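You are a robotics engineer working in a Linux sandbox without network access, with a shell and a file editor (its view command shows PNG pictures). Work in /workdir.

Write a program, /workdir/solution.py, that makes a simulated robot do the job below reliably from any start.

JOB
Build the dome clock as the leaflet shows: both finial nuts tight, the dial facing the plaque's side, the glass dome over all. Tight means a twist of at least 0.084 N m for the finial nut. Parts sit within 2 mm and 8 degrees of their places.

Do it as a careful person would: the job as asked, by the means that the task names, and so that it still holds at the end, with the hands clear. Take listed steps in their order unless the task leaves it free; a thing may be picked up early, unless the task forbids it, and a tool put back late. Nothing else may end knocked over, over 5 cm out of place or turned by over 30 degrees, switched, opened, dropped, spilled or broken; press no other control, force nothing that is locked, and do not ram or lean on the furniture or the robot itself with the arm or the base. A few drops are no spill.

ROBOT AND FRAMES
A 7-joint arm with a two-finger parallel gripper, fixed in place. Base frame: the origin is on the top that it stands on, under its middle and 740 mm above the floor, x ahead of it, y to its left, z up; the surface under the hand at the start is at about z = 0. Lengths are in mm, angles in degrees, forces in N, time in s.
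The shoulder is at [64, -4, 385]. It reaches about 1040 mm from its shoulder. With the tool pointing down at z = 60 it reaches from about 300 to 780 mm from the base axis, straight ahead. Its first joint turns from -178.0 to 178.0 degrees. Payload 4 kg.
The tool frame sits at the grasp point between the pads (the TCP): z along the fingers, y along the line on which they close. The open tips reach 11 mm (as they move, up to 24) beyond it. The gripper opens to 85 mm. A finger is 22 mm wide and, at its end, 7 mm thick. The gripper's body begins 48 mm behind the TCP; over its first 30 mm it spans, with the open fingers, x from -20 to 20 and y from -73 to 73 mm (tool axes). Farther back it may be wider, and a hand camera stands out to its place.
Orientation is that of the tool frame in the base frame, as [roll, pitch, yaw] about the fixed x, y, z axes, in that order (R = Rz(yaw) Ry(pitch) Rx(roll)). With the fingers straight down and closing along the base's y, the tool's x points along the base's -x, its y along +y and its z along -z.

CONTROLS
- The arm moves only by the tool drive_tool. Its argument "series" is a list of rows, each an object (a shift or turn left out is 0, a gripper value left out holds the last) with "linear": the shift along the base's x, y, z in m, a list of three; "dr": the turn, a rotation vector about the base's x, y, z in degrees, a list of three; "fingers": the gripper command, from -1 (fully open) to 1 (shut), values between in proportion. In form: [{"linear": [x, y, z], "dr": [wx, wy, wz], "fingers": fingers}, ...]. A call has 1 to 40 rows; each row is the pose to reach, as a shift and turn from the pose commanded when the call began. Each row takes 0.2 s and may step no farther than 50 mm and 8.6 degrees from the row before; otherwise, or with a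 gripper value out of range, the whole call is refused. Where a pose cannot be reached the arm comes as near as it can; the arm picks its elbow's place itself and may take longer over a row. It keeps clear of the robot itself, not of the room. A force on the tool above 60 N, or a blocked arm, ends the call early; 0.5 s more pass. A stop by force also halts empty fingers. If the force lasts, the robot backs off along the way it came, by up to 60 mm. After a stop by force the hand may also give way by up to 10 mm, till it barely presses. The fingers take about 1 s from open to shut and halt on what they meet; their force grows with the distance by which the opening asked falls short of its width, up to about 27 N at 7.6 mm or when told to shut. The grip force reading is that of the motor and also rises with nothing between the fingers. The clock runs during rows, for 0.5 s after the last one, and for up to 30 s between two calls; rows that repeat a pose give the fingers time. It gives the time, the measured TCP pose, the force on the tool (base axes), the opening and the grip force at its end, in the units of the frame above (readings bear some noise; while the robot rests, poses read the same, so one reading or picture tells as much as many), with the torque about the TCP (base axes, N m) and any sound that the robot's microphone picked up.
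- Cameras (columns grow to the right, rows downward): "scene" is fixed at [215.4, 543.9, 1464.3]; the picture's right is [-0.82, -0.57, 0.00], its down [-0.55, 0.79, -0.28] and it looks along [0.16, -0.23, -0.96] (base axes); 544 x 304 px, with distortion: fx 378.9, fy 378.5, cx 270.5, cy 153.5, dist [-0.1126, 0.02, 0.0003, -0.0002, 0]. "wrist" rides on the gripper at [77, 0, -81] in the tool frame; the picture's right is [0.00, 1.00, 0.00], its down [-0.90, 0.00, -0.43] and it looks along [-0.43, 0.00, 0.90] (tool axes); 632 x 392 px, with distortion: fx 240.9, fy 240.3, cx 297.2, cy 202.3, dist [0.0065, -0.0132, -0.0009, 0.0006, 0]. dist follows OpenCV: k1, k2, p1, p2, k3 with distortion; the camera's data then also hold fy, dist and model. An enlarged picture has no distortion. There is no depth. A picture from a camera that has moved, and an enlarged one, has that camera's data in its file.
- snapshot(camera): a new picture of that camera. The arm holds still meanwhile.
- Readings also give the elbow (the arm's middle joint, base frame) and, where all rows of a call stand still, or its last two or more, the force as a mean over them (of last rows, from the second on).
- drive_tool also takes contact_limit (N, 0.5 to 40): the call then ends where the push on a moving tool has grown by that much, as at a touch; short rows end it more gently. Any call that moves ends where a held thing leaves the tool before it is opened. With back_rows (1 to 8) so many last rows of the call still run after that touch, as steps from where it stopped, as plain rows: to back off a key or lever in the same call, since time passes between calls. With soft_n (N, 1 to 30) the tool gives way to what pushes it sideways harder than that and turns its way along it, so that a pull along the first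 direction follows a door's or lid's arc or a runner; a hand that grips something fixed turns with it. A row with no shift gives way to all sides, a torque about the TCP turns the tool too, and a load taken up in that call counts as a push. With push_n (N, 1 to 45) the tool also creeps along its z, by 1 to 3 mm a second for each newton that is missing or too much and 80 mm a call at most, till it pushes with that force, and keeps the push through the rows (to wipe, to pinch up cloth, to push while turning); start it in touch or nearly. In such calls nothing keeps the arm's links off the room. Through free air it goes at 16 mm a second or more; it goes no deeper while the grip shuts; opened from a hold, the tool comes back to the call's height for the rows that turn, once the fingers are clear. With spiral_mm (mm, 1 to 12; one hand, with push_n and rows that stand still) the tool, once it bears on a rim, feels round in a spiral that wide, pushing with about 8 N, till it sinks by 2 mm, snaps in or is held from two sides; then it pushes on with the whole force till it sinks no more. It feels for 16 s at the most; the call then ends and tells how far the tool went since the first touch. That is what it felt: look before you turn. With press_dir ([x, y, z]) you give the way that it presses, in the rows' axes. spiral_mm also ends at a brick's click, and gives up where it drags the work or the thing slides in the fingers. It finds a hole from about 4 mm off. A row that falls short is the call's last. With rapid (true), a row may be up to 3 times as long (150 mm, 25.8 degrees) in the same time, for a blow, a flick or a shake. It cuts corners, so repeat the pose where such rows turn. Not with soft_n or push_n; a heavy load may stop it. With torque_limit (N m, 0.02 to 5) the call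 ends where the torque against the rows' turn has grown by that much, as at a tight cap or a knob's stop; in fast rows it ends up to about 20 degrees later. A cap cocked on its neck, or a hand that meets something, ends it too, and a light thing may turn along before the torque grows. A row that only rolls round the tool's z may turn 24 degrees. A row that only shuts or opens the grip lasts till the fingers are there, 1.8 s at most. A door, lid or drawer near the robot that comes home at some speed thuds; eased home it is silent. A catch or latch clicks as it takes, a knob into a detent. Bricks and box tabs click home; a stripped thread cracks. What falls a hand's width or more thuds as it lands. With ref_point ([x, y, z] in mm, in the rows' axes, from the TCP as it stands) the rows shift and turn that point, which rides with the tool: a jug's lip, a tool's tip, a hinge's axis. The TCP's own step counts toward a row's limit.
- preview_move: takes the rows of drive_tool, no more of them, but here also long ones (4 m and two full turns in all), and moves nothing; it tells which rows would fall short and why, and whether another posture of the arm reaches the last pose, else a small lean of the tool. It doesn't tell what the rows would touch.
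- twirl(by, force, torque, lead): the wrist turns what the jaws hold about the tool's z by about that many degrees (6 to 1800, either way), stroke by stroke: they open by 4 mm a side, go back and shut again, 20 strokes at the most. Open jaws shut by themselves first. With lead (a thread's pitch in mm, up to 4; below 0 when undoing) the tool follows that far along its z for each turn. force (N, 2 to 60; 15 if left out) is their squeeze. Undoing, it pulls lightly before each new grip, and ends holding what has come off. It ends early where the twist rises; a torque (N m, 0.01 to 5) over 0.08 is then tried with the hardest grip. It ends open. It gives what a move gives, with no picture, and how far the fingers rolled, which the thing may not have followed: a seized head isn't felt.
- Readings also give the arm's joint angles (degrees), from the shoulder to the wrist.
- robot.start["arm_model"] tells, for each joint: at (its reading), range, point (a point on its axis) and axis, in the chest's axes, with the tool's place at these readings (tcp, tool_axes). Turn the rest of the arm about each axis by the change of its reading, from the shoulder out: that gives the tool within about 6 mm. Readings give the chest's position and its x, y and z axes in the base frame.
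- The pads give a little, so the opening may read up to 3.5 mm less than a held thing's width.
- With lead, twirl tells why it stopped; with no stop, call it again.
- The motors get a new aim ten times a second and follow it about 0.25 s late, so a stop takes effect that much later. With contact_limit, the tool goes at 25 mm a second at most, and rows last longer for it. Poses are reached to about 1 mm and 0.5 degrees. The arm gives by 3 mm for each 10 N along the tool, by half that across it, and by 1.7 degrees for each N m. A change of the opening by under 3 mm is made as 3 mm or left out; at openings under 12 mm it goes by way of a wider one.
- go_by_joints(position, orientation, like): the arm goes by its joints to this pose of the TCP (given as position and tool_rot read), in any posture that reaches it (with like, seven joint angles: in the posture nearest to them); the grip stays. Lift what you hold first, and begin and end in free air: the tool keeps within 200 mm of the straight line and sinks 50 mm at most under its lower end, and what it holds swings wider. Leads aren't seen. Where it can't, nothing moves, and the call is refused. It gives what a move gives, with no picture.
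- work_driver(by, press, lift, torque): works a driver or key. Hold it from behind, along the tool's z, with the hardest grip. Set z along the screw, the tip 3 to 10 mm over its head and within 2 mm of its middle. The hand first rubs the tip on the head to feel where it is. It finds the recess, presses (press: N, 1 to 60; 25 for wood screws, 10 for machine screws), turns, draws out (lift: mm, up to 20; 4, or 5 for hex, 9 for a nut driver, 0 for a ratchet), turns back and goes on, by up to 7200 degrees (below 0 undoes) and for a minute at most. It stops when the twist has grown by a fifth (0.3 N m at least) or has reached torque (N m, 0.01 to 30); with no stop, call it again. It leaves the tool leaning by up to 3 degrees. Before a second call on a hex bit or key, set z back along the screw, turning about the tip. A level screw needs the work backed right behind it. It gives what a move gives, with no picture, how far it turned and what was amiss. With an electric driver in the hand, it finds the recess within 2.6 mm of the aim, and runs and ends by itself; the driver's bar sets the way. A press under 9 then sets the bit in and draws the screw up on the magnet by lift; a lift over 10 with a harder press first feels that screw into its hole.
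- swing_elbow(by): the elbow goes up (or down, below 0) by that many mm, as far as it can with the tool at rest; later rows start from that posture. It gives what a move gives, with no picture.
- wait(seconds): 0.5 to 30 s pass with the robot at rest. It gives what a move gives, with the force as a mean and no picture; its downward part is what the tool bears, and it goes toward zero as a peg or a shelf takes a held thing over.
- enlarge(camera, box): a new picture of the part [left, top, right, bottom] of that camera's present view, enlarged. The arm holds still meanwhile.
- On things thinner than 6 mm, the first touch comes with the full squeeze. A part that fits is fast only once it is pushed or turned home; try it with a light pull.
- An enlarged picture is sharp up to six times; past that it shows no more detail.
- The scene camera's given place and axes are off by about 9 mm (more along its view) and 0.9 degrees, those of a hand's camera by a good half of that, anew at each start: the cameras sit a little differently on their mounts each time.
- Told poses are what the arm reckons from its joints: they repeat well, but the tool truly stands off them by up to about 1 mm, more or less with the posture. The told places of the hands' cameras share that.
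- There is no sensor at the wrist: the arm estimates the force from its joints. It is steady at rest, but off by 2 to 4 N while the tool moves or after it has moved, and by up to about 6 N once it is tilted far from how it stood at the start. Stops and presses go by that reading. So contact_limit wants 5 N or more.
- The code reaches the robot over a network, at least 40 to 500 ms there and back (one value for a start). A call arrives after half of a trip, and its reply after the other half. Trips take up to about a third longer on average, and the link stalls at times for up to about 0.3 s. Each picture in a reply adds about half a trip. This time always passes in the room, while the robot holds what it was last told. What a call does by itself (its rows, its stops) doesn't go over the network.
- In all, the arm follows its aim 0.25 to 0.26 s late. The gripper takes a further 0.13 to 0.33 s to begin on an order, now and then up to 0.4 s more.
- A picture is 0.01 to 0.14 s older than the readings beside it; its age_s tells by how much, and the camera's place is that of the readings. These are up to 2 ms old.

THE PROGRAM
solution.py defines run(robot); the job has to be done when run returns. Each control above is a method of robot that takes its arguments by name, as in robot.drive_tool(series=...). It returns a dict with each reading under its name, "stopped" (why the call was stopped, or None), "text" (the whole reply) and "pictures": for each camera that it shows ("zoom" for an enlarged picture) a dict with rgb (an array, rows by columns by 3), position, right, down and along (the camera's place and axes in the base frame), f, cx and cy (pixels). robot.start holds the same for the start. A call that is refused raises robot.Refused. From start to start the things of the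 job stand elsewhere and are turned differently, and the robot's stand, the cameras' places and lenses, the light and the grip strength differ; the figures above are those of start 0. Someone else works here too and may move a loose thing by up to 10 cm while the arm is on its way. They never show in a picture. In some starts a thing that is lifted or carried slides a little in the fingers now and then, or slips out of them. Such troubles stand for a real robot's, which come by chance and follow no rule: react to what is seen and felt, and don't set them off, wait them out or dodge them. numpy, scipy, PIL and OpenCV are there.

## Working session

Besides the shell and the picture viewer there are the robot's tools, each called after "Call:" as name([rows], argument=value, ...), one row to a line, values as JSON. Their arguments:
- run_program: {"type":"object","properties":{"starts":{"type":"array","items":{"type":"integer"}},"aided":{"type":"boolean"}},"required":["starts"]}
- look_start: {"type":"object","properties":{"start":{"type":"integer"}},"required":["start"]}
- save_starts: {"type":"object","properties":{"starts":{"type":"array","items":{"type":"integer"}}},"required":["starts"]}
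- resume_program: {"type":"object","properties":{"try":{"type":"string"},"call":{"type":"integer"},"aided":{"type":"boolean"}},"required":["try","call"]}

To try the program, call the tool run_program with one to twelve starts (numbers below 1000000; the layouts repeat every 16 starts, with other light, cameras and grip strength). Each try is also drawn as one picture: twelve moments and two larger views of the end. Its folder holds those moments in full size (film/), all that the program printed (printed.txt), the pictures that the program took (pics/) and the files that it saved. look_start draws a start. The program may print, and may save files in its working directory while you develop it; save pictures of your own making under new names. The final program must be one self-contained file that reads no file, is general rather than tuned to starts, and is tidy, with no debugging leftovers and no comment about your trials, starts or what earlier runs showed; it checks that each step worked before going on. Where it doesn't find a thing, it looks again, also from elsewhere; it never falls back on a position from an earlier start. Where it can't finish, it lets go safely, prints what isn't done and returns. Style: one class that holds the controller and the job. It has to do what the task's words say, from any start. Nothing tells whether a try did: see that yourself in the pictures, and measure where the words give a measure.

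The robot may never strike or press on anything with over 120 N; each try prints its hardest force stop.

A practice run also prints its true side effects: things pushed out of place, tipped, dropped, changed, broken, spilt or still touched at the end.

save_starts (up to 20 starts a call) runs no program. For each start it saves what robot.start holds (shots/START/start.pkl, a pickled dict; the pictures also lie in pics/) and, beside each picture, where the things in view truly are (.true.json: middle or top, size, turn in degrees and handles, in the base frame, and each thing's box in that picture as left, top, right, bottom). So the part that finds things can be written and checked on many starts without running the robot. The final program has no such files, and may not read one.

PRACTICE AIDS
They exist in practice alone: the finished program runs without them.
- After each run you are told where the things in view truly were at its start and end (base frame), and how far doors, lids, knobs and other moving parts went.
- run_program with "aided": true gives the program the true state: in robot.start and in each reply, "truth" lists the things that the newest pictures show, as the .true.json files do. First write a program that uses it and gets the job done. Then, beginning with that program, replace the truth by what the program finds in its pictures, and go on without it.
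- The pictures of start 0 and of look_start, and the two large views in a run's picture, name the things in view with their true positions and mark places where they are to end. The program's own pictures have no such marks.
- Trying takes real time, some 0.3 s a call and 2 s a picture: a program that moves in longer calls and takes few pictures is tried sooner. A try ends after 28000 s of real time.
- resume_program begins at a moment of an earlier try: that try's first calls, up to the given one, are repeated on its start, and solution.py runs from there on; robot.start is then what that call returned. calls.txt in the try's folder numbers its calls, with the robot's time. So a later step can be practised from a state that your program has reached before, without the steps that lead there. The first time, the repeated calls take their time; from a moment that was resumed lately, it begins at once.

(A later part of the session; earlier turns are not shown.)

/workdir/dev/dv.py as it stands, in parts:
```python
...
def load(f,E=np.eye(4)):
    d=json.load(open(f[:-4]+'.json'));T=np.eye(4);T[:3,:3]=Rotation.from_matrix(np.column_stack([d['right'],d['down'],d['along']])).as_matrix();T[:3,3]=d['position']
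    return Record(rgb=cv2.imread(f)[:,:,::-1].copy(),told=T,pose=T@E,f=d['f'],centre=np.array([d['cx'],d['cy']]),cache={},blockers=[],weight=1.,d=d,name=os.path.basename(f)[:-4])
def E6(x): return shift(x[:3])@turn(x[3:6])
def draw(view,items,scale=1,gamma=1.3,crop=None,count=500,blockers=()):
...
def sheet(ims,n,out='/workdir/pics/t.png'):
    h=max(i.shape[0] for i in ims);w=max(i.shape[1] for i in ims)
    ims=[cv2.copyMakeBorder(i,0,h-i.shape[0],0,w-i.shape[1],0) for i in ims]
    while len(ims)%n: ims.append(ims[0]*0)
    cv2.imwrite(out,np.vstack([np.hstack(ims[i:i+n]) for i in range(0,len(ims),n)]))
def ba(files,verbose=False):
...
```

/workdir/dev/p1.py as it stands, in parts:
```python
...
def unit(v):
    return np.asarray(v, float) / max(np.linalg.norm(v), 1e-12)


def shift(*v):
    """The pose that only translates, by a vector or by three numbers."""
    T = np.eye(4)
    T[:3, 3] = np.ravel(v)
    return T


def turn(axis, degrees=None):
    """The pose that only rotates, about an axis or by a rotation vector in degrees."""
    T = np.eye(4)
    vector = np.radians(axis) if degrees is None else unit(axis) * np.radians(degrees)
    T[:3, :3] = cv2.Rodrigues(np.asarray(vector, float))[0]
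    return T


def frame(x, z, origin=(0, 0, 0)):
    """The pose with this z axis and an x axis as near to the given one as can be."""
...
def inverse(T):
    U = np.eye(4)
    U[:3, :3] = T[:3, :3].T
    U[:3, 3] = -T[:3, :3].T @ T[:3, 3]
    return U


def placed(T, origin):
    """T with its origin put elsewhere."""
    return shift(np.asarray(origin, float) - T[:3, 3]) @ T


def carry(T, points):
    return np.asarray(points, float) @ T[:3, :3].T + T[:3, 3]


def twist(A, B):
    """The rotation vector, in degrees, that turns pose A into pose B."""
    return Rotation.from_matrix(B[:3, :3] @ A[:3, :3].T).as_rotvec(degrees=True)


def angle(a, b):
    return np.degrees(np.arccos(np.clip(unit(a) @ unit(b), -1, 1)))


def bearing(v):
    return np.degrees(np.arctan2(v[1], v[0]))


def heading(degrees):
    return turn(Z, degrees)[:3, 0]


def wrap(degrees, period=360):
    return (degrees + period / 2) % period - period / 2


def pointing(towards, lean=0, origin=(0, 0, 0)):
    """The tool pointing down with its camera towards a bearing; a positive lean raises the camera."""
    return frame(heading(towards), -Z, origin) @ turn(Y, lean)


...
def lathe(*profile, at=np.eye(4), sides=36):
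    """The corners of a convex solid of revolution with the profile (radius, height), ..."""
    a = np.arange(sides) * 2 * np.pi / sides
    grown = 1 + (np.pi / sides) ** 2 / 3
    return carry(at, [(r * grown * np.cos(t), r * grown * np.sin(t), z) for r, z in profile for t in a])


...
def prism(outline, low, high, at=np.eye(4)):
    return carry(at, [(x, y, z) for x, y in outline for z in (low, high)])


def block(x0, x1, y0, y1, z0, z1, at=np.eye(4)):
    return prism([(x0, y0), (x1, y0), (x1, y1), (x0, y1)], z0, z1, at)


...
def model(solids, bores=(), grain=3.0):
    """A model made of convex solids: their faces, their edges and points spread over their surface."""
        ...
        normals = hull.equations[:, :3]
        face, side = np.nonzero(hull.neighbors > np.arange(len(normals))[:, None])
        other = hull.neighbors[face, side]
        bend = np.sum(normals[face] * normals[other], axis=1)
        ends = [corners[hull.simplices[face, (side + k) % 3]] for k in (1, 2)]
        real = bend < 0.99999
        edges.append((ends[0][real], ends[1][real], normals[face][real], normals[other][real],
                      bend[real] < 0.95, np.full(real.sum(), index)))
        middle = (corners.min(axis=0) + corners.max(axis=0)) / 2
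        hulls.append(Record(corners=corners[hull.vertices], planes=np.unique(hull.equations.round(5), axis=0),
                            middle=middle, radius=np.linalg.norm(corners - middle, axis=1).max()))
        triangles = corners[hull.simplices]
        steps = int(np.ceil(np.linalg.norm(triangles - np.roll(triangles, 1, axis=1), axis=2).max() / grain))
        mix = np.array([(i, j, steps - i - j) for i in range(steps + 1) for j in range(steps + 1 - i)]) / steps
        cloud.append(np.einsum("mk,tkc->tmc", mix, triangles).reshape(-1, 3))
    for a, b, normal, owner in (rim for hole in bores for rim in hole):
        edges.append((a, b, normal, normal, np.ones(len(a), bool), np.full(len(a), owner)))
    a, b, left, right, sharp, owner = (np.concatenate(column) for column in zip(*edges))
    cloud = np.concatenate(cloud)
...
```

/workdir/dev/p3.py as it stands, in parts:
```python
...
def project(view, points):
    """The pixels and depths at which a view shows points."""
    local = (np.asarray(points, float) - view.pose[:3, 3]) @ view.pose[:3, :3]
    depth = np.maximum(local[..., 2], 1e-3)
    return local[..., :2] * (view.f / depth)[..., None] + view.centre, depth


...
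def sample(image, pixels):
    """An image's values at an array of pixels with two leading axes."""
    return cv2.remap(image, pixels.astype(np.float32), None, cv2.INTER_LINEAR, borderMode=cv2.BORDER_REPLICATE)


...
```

View /workdir/pics/t.png

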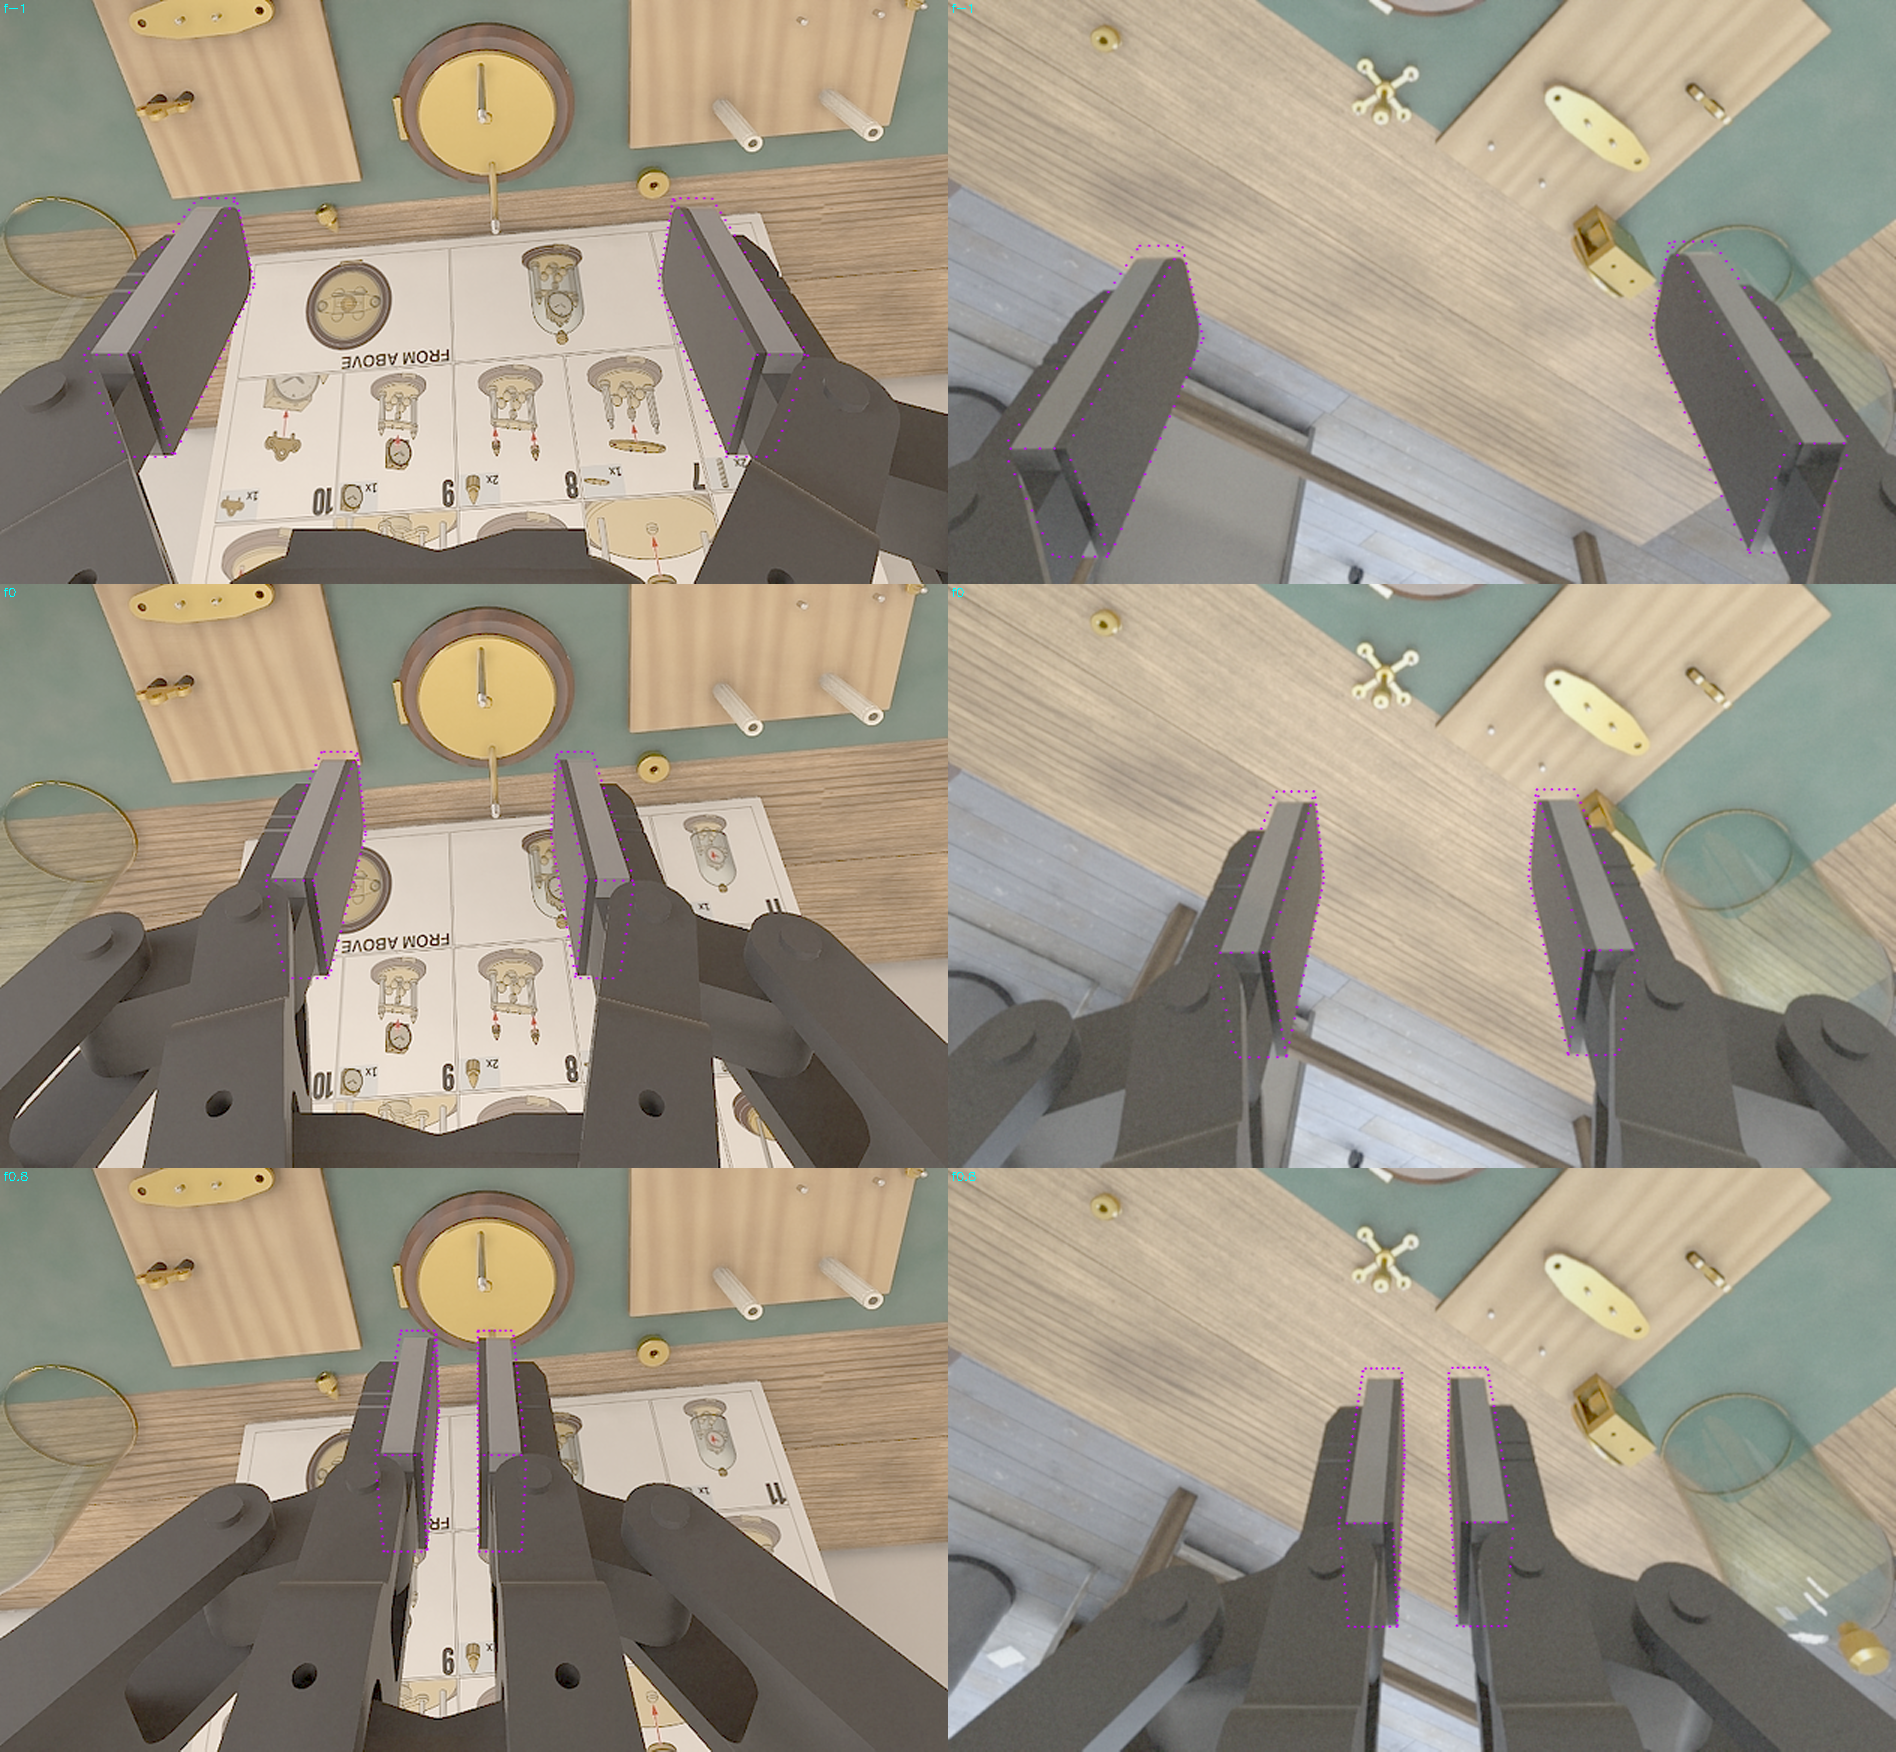

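```bash
cd /workdir
python3 - <<'E'
import pickle,numpy as np
np.set_printoptions(suppress=True,precision=1,linewidth=200)
for s in range(16):
    d=pickle.load(open(f'shots/{s}/start.pkl','rb'))
    if s==0: print(d.keys()); print(d['arm_model']); print({k:(v if k!='rgb' else v.shape) for k,v in d['pictures']['wrist'].items()})
    m=d['arm_model'];J=m['joints'] if isinstance(m,dict) and 'joints' in m else m
    print(s,d['chest position'],np.array(J[0]['point']),np.array(J[1]['point']),np.array(d['position']),np.array(d['pictures']['scene']['position']),round(d['pictures']['wrist']['f']),round(d['pictures']['wrist']['cx']),round(d['pictures']['wrist']['cy']),d['pictures']['wrist']['rgb'].shape,d['pictures']['scene']['rgb'].shape)
E
```

```text
dict_keys(['stopped', 'text', 'clock', 'position', 'tool_rot', 'contact_force', 'wrist_torque', 'finger_gap', 'gripper_force', 'joint angles', 'elbow', 'chest position', 'chest axes', 'pictures', 'arm_model'])
{'at': [46.05, 30.15, -7.54, 80.55, 4.0, 69.47, 125.99], 'range': [[-175.0, 175.0], [-126.0, 126.0], [-175.0, 175.0], [2.0, 145.0], [-175.0, 175.0], [-117.0, 117.0], [-175.0, 175.0]], 'point': [[60.0, 0.0, -128.3], [63.9, -3.7, 0.0], [141.8, 67.9, 181.9], [210.1, 147.9, 364.3], [319.9, 309.7, 291.9], [378.1, 390.1, 254.9], [378.0, 390.5, 87.4]], 'axis': [[0.0, 0.0, 1.0], [-0.7199, 0.694, 0.0], [-0.3486, -0.3616, -0.8647], [-0.7925, 0.6063, 0.0659], [-0.5509, -0.758, 0.3493], [-0.8088, 0.5881, 0.0006], [-0.0004, -0.0016, 1.0]], 'slides': [False, False, False, False, False, False, False], 'tcp': [378.1, 390.7, -54.6], 'tool_axes': [[-1.0, 0.0005, -0.0004], [0.0005, 1.0, 0.0016], [0.0004, 0.0016, -1.0]]}
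{'position': array([301. , 390.3, 411.4]), 'right': array([-0.,  1.,  0.]), 'down': array([0.9, 0. , 0.4]), 'along': array([ 0.4,  0. , -0.9]), 'f': 240.9, 'cx': 297.2, 'cy': 202.3, 'fy': 240.3, 'dist': array([ 0., -0., -0.,  0.,  0.]), 'model': 'radial', 'age_s': 0.036, 'rgb': (392, 632, 3)}Traceback (most recent call last):
  File "<stdin>", line 7, in <module>
KeyError: 0
```

View /workdir/pics/scenes0.png

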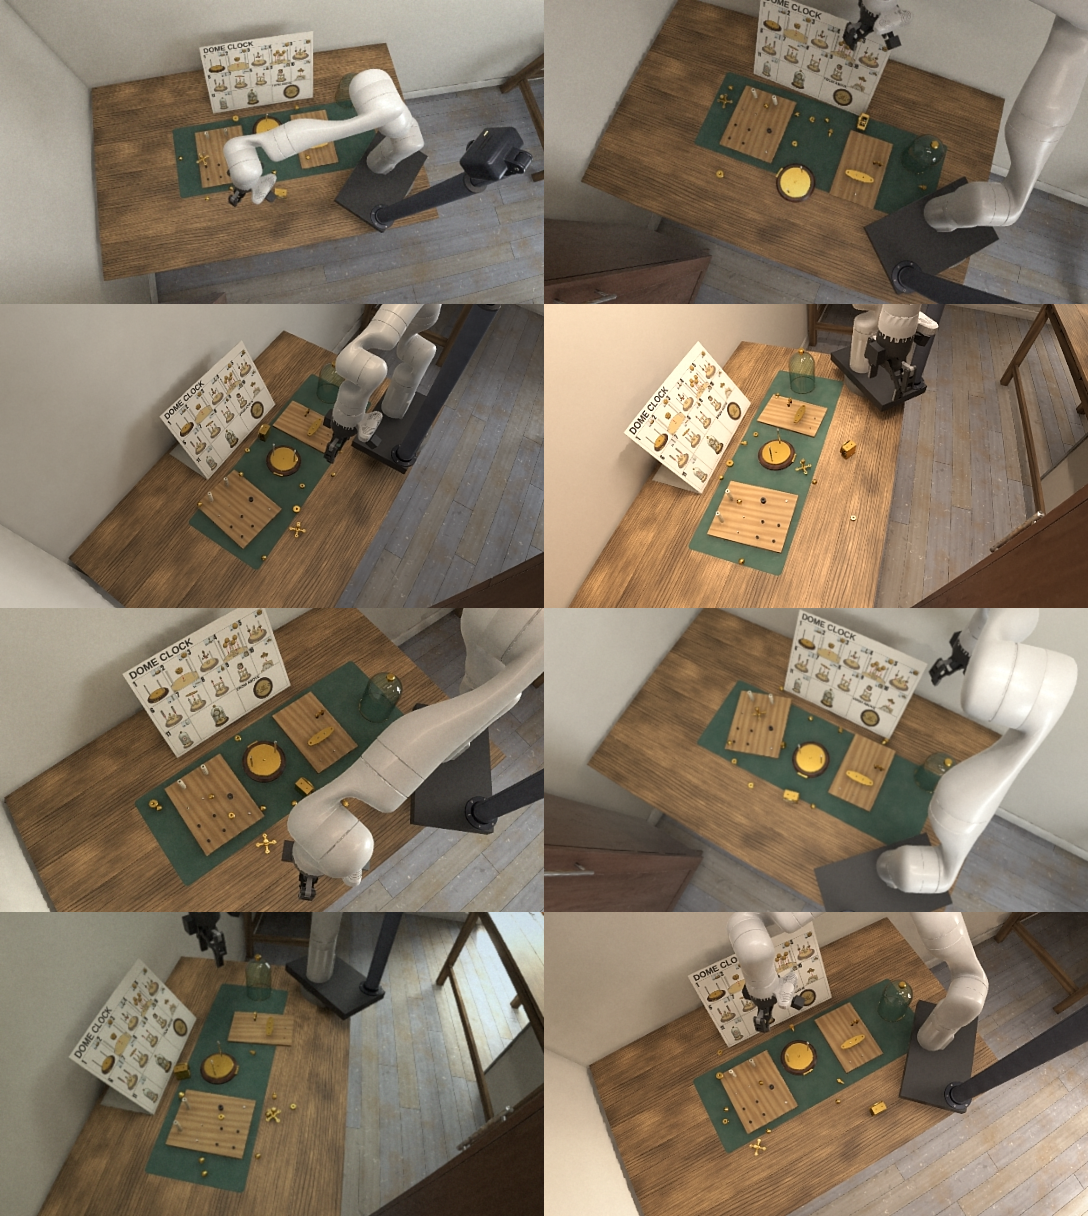

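```bash
cd /workdir && python3 - <<'E'
import pickle,numpy as np
np.set_printoptions(suppress=True,precision=1,linewidth=200)
for s in range(16):
    d=pickle.load(open(f'shots/{s}/start.pkl','rb'))
    m=d['arm_model']
    print(s,d['chest position'],np.array(m['point'][0]),np.array(d['position']),np.round(d['tool_rot']),np.array(d['pictures']['scene']['position']),round(d['pictures']['wrist']['f']),round(d['pictures']['wrist']['cx']),round(d['pictures']['wrist']['cy']),d['pictures']['wrist']['rgb'].shape,d['pictures']['scene']['rgb'].shape)
E
cat > dev/t3.py <<'E'
exec(open('/workdir/dev/dv.py').read())
ims=[]
for s,zz in [(s,zz) for zz in (0,100) for s in (0,3,6,7)]:
    f=f'shots/{s}/pics/000_scene.png';import pickle
    d=pickle.load(open(f'shots/{s}/start.pkl','rb'))['pictures']['scene']
    gx,gy=np.meshgrid(np.arange(-300,400,1.5),np.arange(400,-400,-1.5));P=np.stack([gx,gy,0*gx+zz],-1)-d['position']
    L=P@np.column_stack([d['right'],d['down'],d['along']])
    u=cv2.projectPoints(L.reshape(-1,3),np.zeros(3),np.zeros(3),np.array([[d['f'],0,d['cx']],[0,d['fy'],d['cy']],[0,0,1]]),np.array(d['dist']))[0].reshape(gx.shape+(2,))
    im=sample(d['rgb'],u)[:,:,::-1].copy();im=(255*(im/255)**.6).astype('u1')
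    for x in range(-300,400,100):
        for y in range(-300,400,100): cv2.circle(im,(int((x+300)/1.5),int((400-y)/1.5)),2,(0,0,255) if x or y else (0,255,255),-1)
    ims.append(im)
sheet(ims,4)
E
python3 dev/t3.py
```

```text
0 [0.0, -0.1, 384.8] [  60.     0.  -128.3] [378.1 390.8 330.2] [180.   0. 180.] [ 215.4  543.9 1464.3] 241 297 202 (392, 632, 3) (304, 544, 3)
1 [0.0, -0.1, 384.8] [  60.     0.  -128.3] [543.1  24.1 327.1] [-180.    0.  180.] [ 160.5  367.  1054.2] 241 297 202 (392, 632, 3) (304, 544, 3)
2 [0.0, -0.0, 384.7] [  60.     0.  -128.3] [107.9 413.5 328.3] [-180.    0.  180.] [ -51.   972.4 1208.2] 241 297 202 (392, 632, 3) (304, 544, 3)
3 [0.1, -0.1, 384.8] [  60.     0.  -128.3] [285.4 361.7 381.4] [-180.    0. -180.] [705.6 766.6 879.6] 241 297 202 (392, 632, 3) (304, 544, 3)
4 [0.2, 0.1, 384.8] [  60.     0.  -128.3] [388.6 373.8 279.5] [ 180.    0. -180.] [ 438.   473.1 1046. ] 241 297 202 (392, 632, 3) (304, 544, 3)
5 [-0.0, -0.1, 384.9] [  60.     0.  -128.3] [ 471.5 -270.   333.6] [180.   0. 180.] [ 146.1  193.8 1063.6] 241 297 202 (392, 632, 3) (304, 544, 3)
6 [-0.0, -0.0, 384.9] [  60.     0.  -128.3] [486.4  15.5 369. ] [-180.    0.  180.] [762.6 690.  864.1] 241 297 202 (392, 632, 3) (304, 544, 3)
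7 [0.0, -0.2, 384.8] [  60.     0.  -128.3] [537.3 138.7 296.5] [180.   0. 180.] [ 309.   487.7 1095.8] 241 297 202 (392, 632, 3) (304, 544, 3)
8 [-0.1, 0.2, 384.8] [  60.     0.  -128.3] [506.  283.5 304.5] [ 180.    0. -180.] [649.9 630.6 757.4] 241 297 202 (392, 632, 3) (304, 544, 3)
9 [-0.1, -0.1, 384.7] [  60.     0.  -128.3] [540.8  55.9 364.6] [-180.    0.  180.] [ 169.2  288.  1084.1] 241 297 202 (392, 632, 3) (304, 544, 3)
10 [-0.1, 0.1, 384.8] [  60.     0.  -128.3] [186.5 405.7 371.5] [-180.    0.  180.] [1134.1 -214.8  741.8] 241 297 202 (392, 632, 3) (304, 544, 3)
11 [0.0, -0.1, 384.6] [  60.     0.  -128.3] [ 522.3 -150.8  365.8] [ 180.    0. -180.] [563.3 723.  901.8] 241 297 202 (392, 632, 3) (304, 544, 3)
12 [-0.1, -0.0, 384.9] [  60.     0.  -128.3] [-42.8 418.  297.4] [ 180.    0. -180.] [  60.9 1008.7  774.4] 241 297 202 (392, 632, 3) (304, 544, 3)
13 [0.3, -0.1, 384.7] [  60.     0.  -128.3] [220.9 403.1 355.6] [-180.    0.  180.] [1076.7 -451.1  704.1] 241 297 202 (392, 632, 3) (304, 544, 3)
14 [0.0, 0.0, 384.7] [  60.     0.  -128.3] [447.8 307.8 318.6] [-180.    0. -180.] [673.1 640.3 946.2] 241 297 202 (392, 632, 3) (304, 544, 3)
15 [-0.2, -0.0, 385.0] [  60.     0.  -128.3] [538.8  74.7 297.7] [ 180.    0. -180.] [ 361.3  815.6 1222.5] 241 297 202 (392, 632, 3) (304, 544, 3)
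```

View /workdir/pics/t.png

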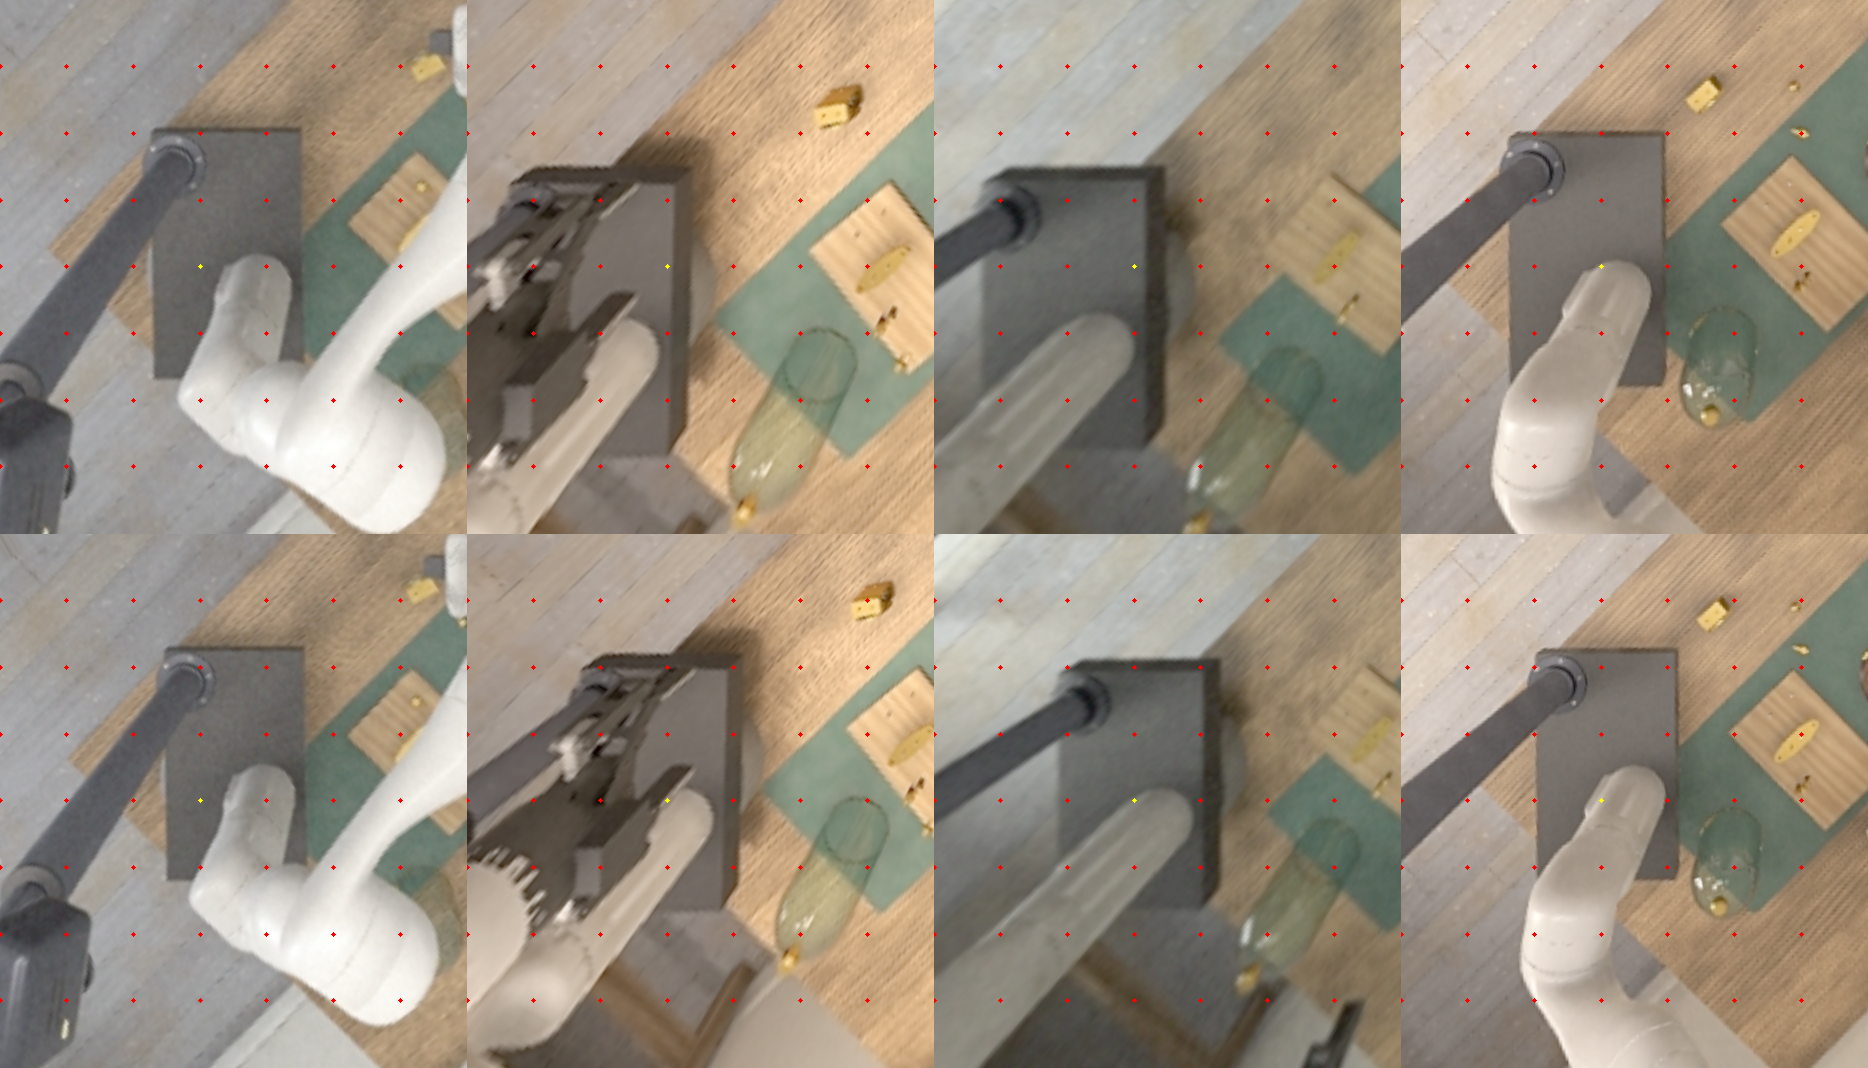

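```bash
cd /workdir && cat > dev/p2.py <<'E'

# --------------------------------------------------------------------------------- hand and arm

SHOULDER = np.array([60.0, 0.0, 384.8])
UPPER_ARM, FOREARM, WRIST = 420.8, 314.3, 309.5


def fingertip(gap):
    """How far the fingertips reach beyond the TCP at an opening."""
    return np.sqrt(57.5 ** 2 - (gap / 2 - 5.7) ** 2) - 33


@lru_cache(None)
def hand(gap):
    """The gripper and its camera in the tool frame; the first two solids are the pads."""
    y, z = gap / 2, fingertip(gap)
    side = frame(Y, X)
    limbs = [([(y, z), (y + 7.5, z), (y + 7.5, z - 37.5), (y, z - 37.5)], 11),
             ([(y + 7, z - 7), (y + 13, z - 7), (y + 19, z - 35), (y + 7, z - 35)], 9),
             ([(y, z - 40), (y + 8, z - 36), (y + 17, z - 38), (y + 17, z - 50), (y + 1, z - 56)], 15),
             ([(y + 16, z - 42), (y + 31, z - 45), (y + 33, z - 54), (y / 5 + 60, -72), (30, -84)], 10),
             ([(y * 0.75 - 1, z * 0.75 - 51), (y * 0.75 + 13, z * 0.75 - 51), (24, -80), (5, -80)], 20)]
    solids = [prism([(s * a, b) for a, b in outline], -half, half, side) for outline, half in limbs for s in (1, -1)]
    return model(solids + [block(-20, 20, -40, 40, -80, -55), lathe((36, -74), (46, -105), (48, -355), sides=12),
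                           block(56, 108, -24, 24, -114, -70), block(0, 77, -49, 49, -192, -130),
                           block(-64, 0, -26, 26, -143, -103)], grain=50)


def posture(T, near):
    """Joint angles, well within their ranges, that put the tool at a pose, and how awkward they are."""
    wrist = T[:3, 3] - WRIST * T[:3, 2] - SHOULDER
    span = np.linalg.norm(wrist)
    best = None, np.inf
    if not 258 < span < 726:
        return best
    elbow = np.degrees(np.arccos((span ** 2 - UPPER_ARM ** 2 - FOREARM ** 2) / (2 * UPPER_ARM * FOREARM)))
    for swivel in (0, 15, -15, 30, -30, 45, -45):
        bent = turn(Z, -swivel) @ turn(Y, elbow)
        v = UPPER_ARM * Z + FOREARM * bent[:3, 2]
        out = wrist[0] ** 2 + wrist[1] ** 2 - v[1] ** 2
        if out < 40 ** 2 or abs(swivel) > best[1]:
            continue
        first = bearing(wrist) - bearing([out ** 0.5, v[1]])
        second = bearing([wrist[2], out ** 0.5]) - bearing([v[2], v[0]])
        rest = (turn(Z, first) @ turn(Y, second) @ bent)[:3, :3].T @ T[:3, :3] * [-1, -1, 1]
        a, b = bearing(rest[:, 2]), angle(rest[:, 2], Z)
        c = bearing(((turn(Z, a) @ turn(Y, b))[:3, :3].T @ rest)[:, 0])
        for fifth, sixth, seventh in ((-a, b, -c), (180 - a, -b, 180 - c)):
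            q = wrap(np.array([first, second, swivel, elbow, fifth, sixth, seventh]))
            cost = abs(swivel) + 0.3 * abs(q[4]) + max(0, 12 - abs(q[5])) + 0.05 * np.abs(q - near).sum()
            if np.all(np.abs(q) < [160, 116, 90, 144, 150, 110, 163]) and cost < best[1]:
                best = q, cost
    return best


def room(shape, T, cloud, most):
    """The distance, up to a limit, that a model at pose T at least keeps from a cloud of points."""
    near = np.abs(cloud - carry(T, shape.middle)).max(axis=1) < shape.radius + most
    points = carry(inverse(T), cloud[near])
    for hull in shape.hulls:
        close = points[np.all((points > hull.low - most) & (points < hull.high + most), axis=1)]
        if len(close):
            most = min(most, (close @ hull.planes[:, :3].T + hull.planes[:, 3]).max(axis=1).min())
            if most <= 0:
                break
    return most
E
python3 - <<'E'
import re
s=open('/workdir/dev/p1.py').read()
s=s.replace("""        middle = (corners.min(axis=0) + corners.max(axis=0)) / 2
        hulls.append(Record(corners=corners[hull.vertices], planes=np.unique(hull.equations.round(5), axis=0),
                            middle=middle, radius=np.linalg.norm(corners - middle, axis=1).max()))""","""        low, high = corners.min(axis=0), corners.max(axis=0)
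        hulls.append(Record(corners=corners[hull.vertices], planes=np.unique(hull.equations.round(5), axis=0),
                            low=low, high=high, middle=(low + high) / 2, radius=np.linalg.norm(high - low) / 2))""")
open('/workdir/dev/p1.py','w').write(s)
E
cat > dev/t2.py <<'E'
exec(open('/workdir/dev/dv.py').read())
def toolpose(v):
    T=shift(v.d['tp']);T[:3,:3]=Rotation.from_euler('xyz',v.d['tr'],degrees=True).as_matrix();return T
ims=[]
for R in ['runs/009_start0']:
    E=E6(json.load(open(R+'/ba.json')))
    for f in ('f-1','f0','f0.8','s0w'):
        v=load(f'{R}/{f}.png',E);T=toolpose(v);print(v.d['gap'],posture(T,np.array(v.d['q'])),v.d['q'])
        h=hand(v.d['gap']);im=draw(v,[],1.3,2.2)
        for hull in h.hulls[:11]:
            p=(project(v,carry(T,hull.corners))[0]+.5)*1.3
            cv2.polylines(im,[cv2.convexHull(p.astype('i4'))],True,(255,0,200),1)
        ims.append(im)
sheet(ims,2)
E
python3 dev/t2.py
```

```text
85.1 (array([ 29.08,  17.47,   0.  , 104.58,   0.1 ,  57.83,  99.87]), np.float64(0.2057071323235915)) [27.8, 17.5, -1.4, 104.6, 0.6, 57.8, 99.6]
42.2 (array([ 29.07,  17.48,   0.  , 104.56,   0.1 ,  57.84,  99.88]), np.float64(0.20619645516558036)) [27.8, 17.5, -1.4, 104.6, 0.6, 57.8, 99.6]
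9.0 (array([ 29.07,  17.48,   0.  , 104.56,   0.1 ,  57.84,  99.88]), np.float64(0.20619645516558036)) [27.8, 17.5, -1.4, 104.6, 0.6, 57.8, 99.6]
85.1 (array([ -3.55,   5.29,   0.  , 118.33,   0.01,  56.52, 138.34]), np.float64(0.4801588648671249)) [-7.8, 5.4, -4.3, 118.2, 0.5, 56.5, 138.1]
```

View /workdir/pics/t.png

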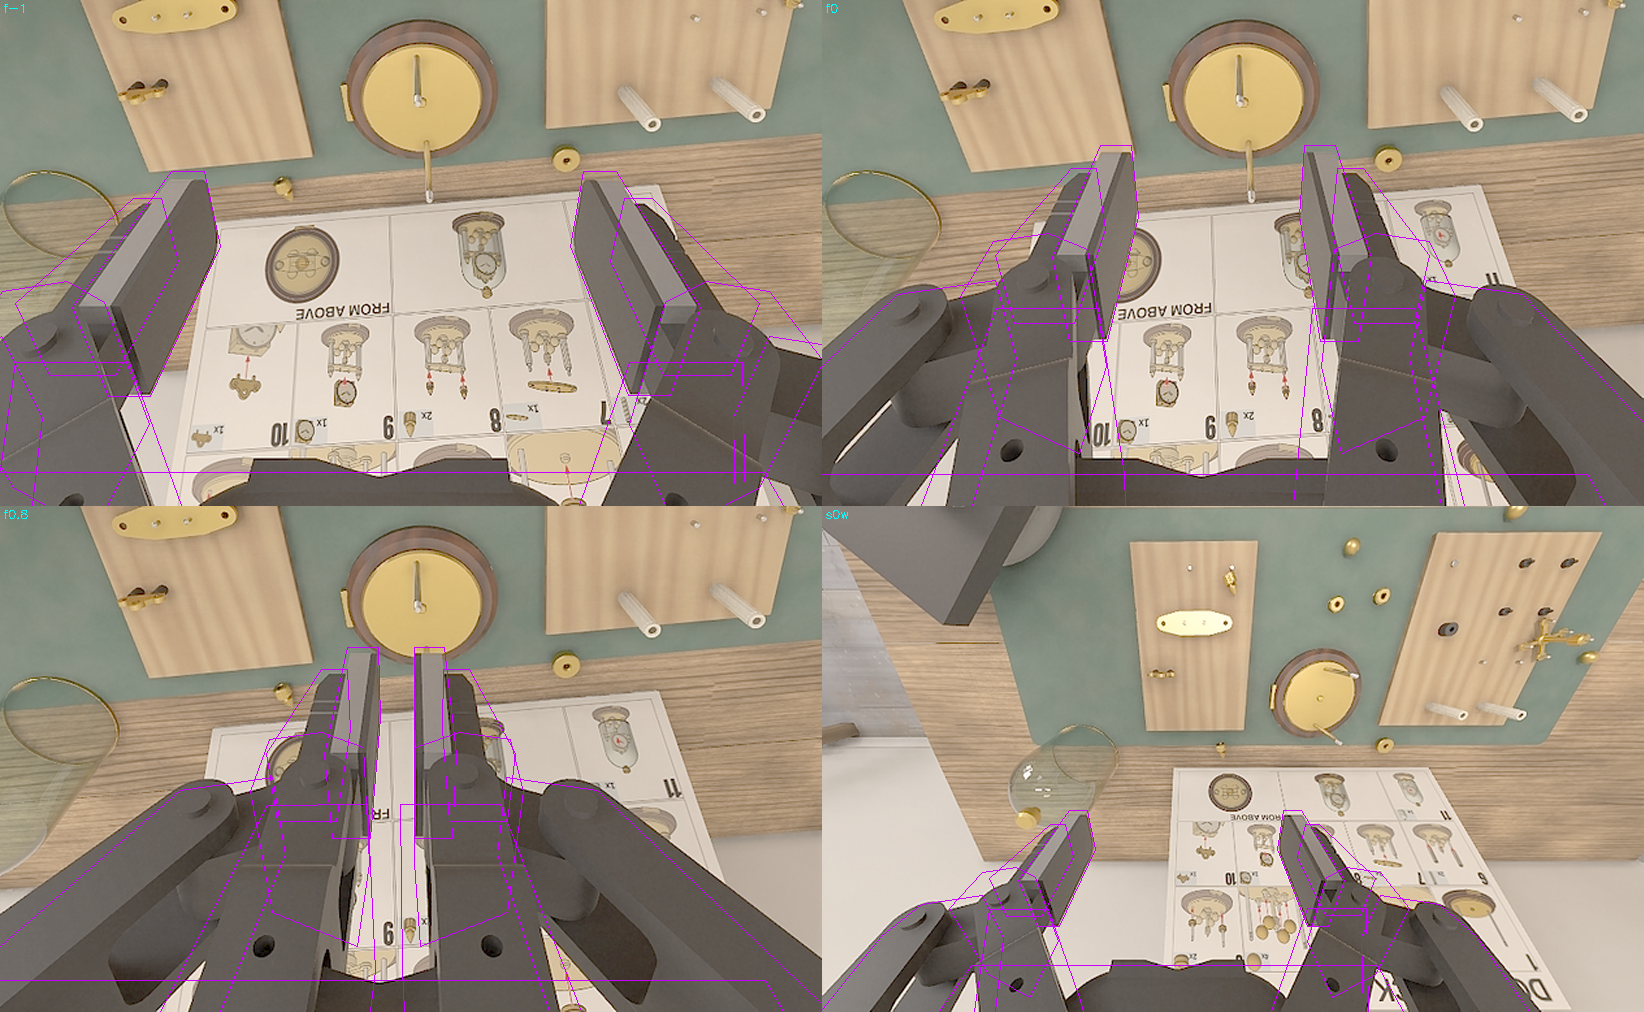

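```bash
cd /workdir && python3 - <<'E'
s=open('/workdir/dev/p2.py').read()
s=s.replace("([(y + 16, z - 42), (y + 31, z - 45), (y + 33, z - 54), (y / 5 + 60, -72), (30, -84)], 10),","([(y + 16, z - 41), (y + 31, z - 43), (y + 34, z - 52), (y / 5 + 63, z - 92), (30, -88)], 13),")
s=s.replace("block(-20, 20, -40, 40, -80, -55)","block(-20, 20, -40, 40, -80, -50)")
s=s.replace("(y * 0.75 - 1, z * 0.75 - 51), (y * 0.75 + 13, z * 0.75 - 51)","(y * 0.8 + 1, z * 0.75 - 51), (y * 0.8 + 14, z * 0.75 - 51)")
open('/workdir/dev/p2.py','w').write(s)
E
cat > dev/col2.py <<'E'

import json
def save(name,pic,extra):
    cv2.imwrite(name+'.png',pic['rgb'][:,:,::-1])
    d={k:(np.asarray(v).tolist() if k!='model' else v) for k,v in pic.items() if k!='rgb'};d.update(extra)
    json.dump(d,open(name+'.json','w'))
MOUNT=np.eye(4);MOUNT[:3,3]=[77.25,0,-81.2];MOUNT[:3,:3]=np.column_stack([Y,unit([-.9028,0,-.43]),unit([-.43,0,.9028])])
E0=shift(4.28,.7,-4.5)@turn([-.51,.01,.09])
class C:
    def __init__(s,r): s.r=r;s.read(r.start)
    def read(s,rep):
        s.T=shift(rep['position']);s.T[:3,:3]=Rotation.from_euler('xyz',rep['tool_rot'],degrees=True).as_matrix();s.q=np.array(rep['joint angles']);s.last=rep
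        if rep['stopped']: print('STOP',rep['stopped']);raise SystemExit
    def glide(s,G):
        d=G[:3,3]-s.T[:3,3];w=twist(s.T,G);n=int(max(1,np.linalg.norm(d)/30+1,np.linalg.norm(w)/8+1))
        s.read(s.r.drive_tool(series=[dict(linear=list(d*min(1,i/n)/1000),dr=list(w*min(1,i/n))) for i in range(1,n+3)]))
    def go(s,G):
        s.glide(placed(s.T,[*s.T[:2,3],330]))
        U=placed(G,[*G[:2,3],330]);q=posture(U,s.q)[0]
        s.read(s.r.go_by_joints(position=list(U[:3,3]),orientation=list(Rotation.from_matrix(U[:3,:3]).as_euler('xyz',degrees=True)),like=list(q)))
        s.glide(G)
    def zoom(s,P,size,name):
        v=Record(pose=s.T@MOUNT@E0,f=240.9,centre=np.array([297.2,202.3]));u,d=project(v,P);h=max(33,size/d*240.9/2);w=h*632/392
        u=np.clip(u,[w,h],[632-w,392-h]);rep=s.r.enlarge(camera='wrist',box=[int(u[0]-w),int(u[1]-h),int(u[0]+w),int(u[1]+h)])
        save(name,rep['pictures']['zoom'],dict(tp=s.last['position'],tr=s.last['tool_rot'],gap=s.last['finger_gap']))
def run(robot):
    c=C(robot)
    P=dict(base=(486,109,64,99),cup=(626,142,12,13),car=(629,357,27,67),ball=(523,470,8,16),b0=(471,386,8,16),b1=(370,238,8,16),b2=(706,404,8,16),pl=(440,239,8,10),pl2=(407,194,8,10),col=(668,272,6,65),col2=(615,219,6,65),plat=(295,51,47,31),mov=(300,298,30,54),crest=(307,-22,19,40),dome=(304,-209,53,178),nut=(453,-45,13,14),nut2=(265,112,25,25))
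    cl=[model([lathe((r,0),(r,h),at=shift(x,y,0),sides=12)],grain=6).cloud for x,y,r,h in P.values()]
    cl.append(model([block(-200,200,-80,80,0,270,at=shift(635,-41,0)@turn(Z,45)),block(-90,135,-140,225,0,110)],grain=12).cloud);cl=np.concatenate(cl)
    H=hand(85)
    def ok(G):
        return carry(G,H.corners)[:,2].min()>26 and all(room(H,shift(0,0,k)@G,cl,14)>=14 and posture(shift(0,0,k)@G,c.q)[1]<45 for k in np.linspace(0,330-G[2,3],8))
    for name,size,zc,azs,subs in (('base',125,45,(135,180,90,225),[((0,0,12),60),((28,-28,90),20),((-28,28,90),20),((0,0,20),20)]),('cup',20,6,(135,90,30),[]),('car',70,38,(135,90,30),[((0,0,15),25),((0,0,58),25)]),('pl',20,5,(135,200),[]),('col',70,37,(135,90),[]),
            ('plat',70,25,(135,90,200),[]),('mov',65,27,(118,28,-62,208,160),[]),('crest',35,27,(135,90,200),[]),('dome',200,90,(135,90),[((0,0,165),30),((0,0,5),70)]),('nut',20,7,(150,200),[]),('ball',20,8,(22,112,202,292),[]),('b0',20,8,(100,),[])):
        t=np.array([*P[name][:2],zc],float)
        for az in azs:
            best=None
            for el in (10,15,20,25,30,40):
                for d in (150,180,220,270):
                    if d<size*1.3+40: continue
                    for da in (0,15,-15):
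                        for lean in (-35,-25,-15):
                            eye=t+d*(heading(az+da)*np.cos(np.radians(el))+Z*np.sin(np.radians(el)))
                            G=pointing(az+da,lean);G=placed(G,eye-G[:3,:3]@MOUNT[:3,3])
                            off=angle(t-eye,G[:3,2])
                            if off>50 or off<5: continue
                            cost=el+d/8+abs(da)/3
                            if (best is None or cost<best[0]) and ok(G): best=(cost,G,el,d)
            if best is None: print('none',name,az);continue
            c.go(best[1]);c.zoom(t,size*1.1,f'{name}_{az}')
            for i,(o,sz) in enumerate(subs): c.zoom(np.array([*P[name][:2],0])+o,sz,f'{name}_{az}_{i}')
E
cat dev/p1.py dev/p2.py dev/p3.py dev/col2.py > solution.py; python3 -c "import solution"
```

```text
(no output)
```

Call:
run_program(starts=[0], aided=true)

```text
start 0: the program crashed; ended at 172 s after 84 calls; force stops 0; side effects: none; picture: runs/010_start0/film.png
truly, at the start (base frame, mm): dome clock base middle [486.0, 109.0, 50.0], turned -45.0 degrees; guard cup middle [626.0, 142.0, 7.0], turned 10.0 degrees; pendulum carrier middle [629.0, 357.0, 38.0], turned 113.0 degrees; pendulum ball middle [706.0, 404.0, 8.0], turned -39.0 degrees; pendulum ball middle [370.0, 238.0, 8.0], turned 60.0 degrees; pendulum ball middle [523.0, 470.0, 8.0], turned 22.0 degrees; pendulum ball middle [471.0, 386.0, 8.0], turned 162.0 degrees; column plinth middle [440.0, 239.0, 5.0], turned 80.0 degrees; fluted column middle [668.0, 272.0, 37.0], turned -135.0 degrees; column plinth middle [407.0, 194.0, 5.0], turned 137.0 degrees; fluted column middle [615.0, 219.0, 37.0], turned -135.0 degrees; clock platform middle [295.0, 51.0, 25.0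], turned -135.0 degrees; dome clock movement middle [300.0, 298.0, 27.0], turned -152.0 degrees; dial crest middle [307.0, -22.0, 27.0], turned -135.0 degrees; glass dome middle [304.0, -209.0, 89.0], turned -170.0 degrees; finial nut middle [453.0, -45.0, 7.0], turned -30.0 degrees
truly, at the end (base frame, mm): dome clock base middle [486.0, 109.0, 50.0], turned -45.0 degrees; guard cup middle [626.0, 142.0, 7.0], turned 10.0 degrees; pendulum carrier middle [629.0, 357.0, 38.0], turned 113.0 degrees; pendulum ball middle [346.0, 156.0, 8.0], turned 62.0 degrees; pendulum ball middle [523.0, 470.0, 8.0], turned 22.0 degrees; pendulum ball middle [471.0, 386.0, 8.0], turned 162.0 degrees; column plinth middle [440.0, 239.0, 5.0], turned 80.0 degrees; fluted column middle [668.0, 272.0, 37.0], turned -135.0 degrees; column plinth middle [407.0, 194.0, 5.0], turned 137.0 degrees; fluted column middle [615.0, 219.0, 37.0], turned -135.0 degrees; clock platform middle [295.0, 51.0, 25.0], turned -135.0 degrees; dome clock movement middle [300.0, 298.0, 27.0], turned -152.0 degrees; dial crest middle [307.0, -22.0, 27.0], turned -135.0 degrees; glass dome middle [304.0, -209.0, 89.0], turned -170.0 degrees; finial nut middle [453.0, -45.0, 7.0], turned -30.0 degrees; finial nut middle [298.0, 112.0, 16.0], turned -17.0 degrees
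none cup 30
none car 90
none car 30
none col 90
none plat 200
Traceback (most recent call last):
  File "solution.py", line 421, in run
    c.go(best[1]);c.zoom(t,size*1.1,f'{name}_{az}')
    ~~~~^^^^^^^^^
  File "solution.py", line 390, in go
    s.read(s.r.go_by_joints(position=list(U[:3,3]),orientation=list(Rotation.from_matrix(U[:3,:3]).as_euler('xyz',degrees=True)),like=list(q)))
           ~~~~~~~~~~~~~~~~^^^^^^^^^^^^^^^^^^^^^^^^^^^^^^^^^^^^^^^^^^^^^^^^^^^^^^^^^^^^^^^^^^^^^^^^^^^^^^^^^^^^^^^^^^^^^^^^^^^^^^^^^^^^^^^^^^^
Refused: it found no way there; nothing moved
```

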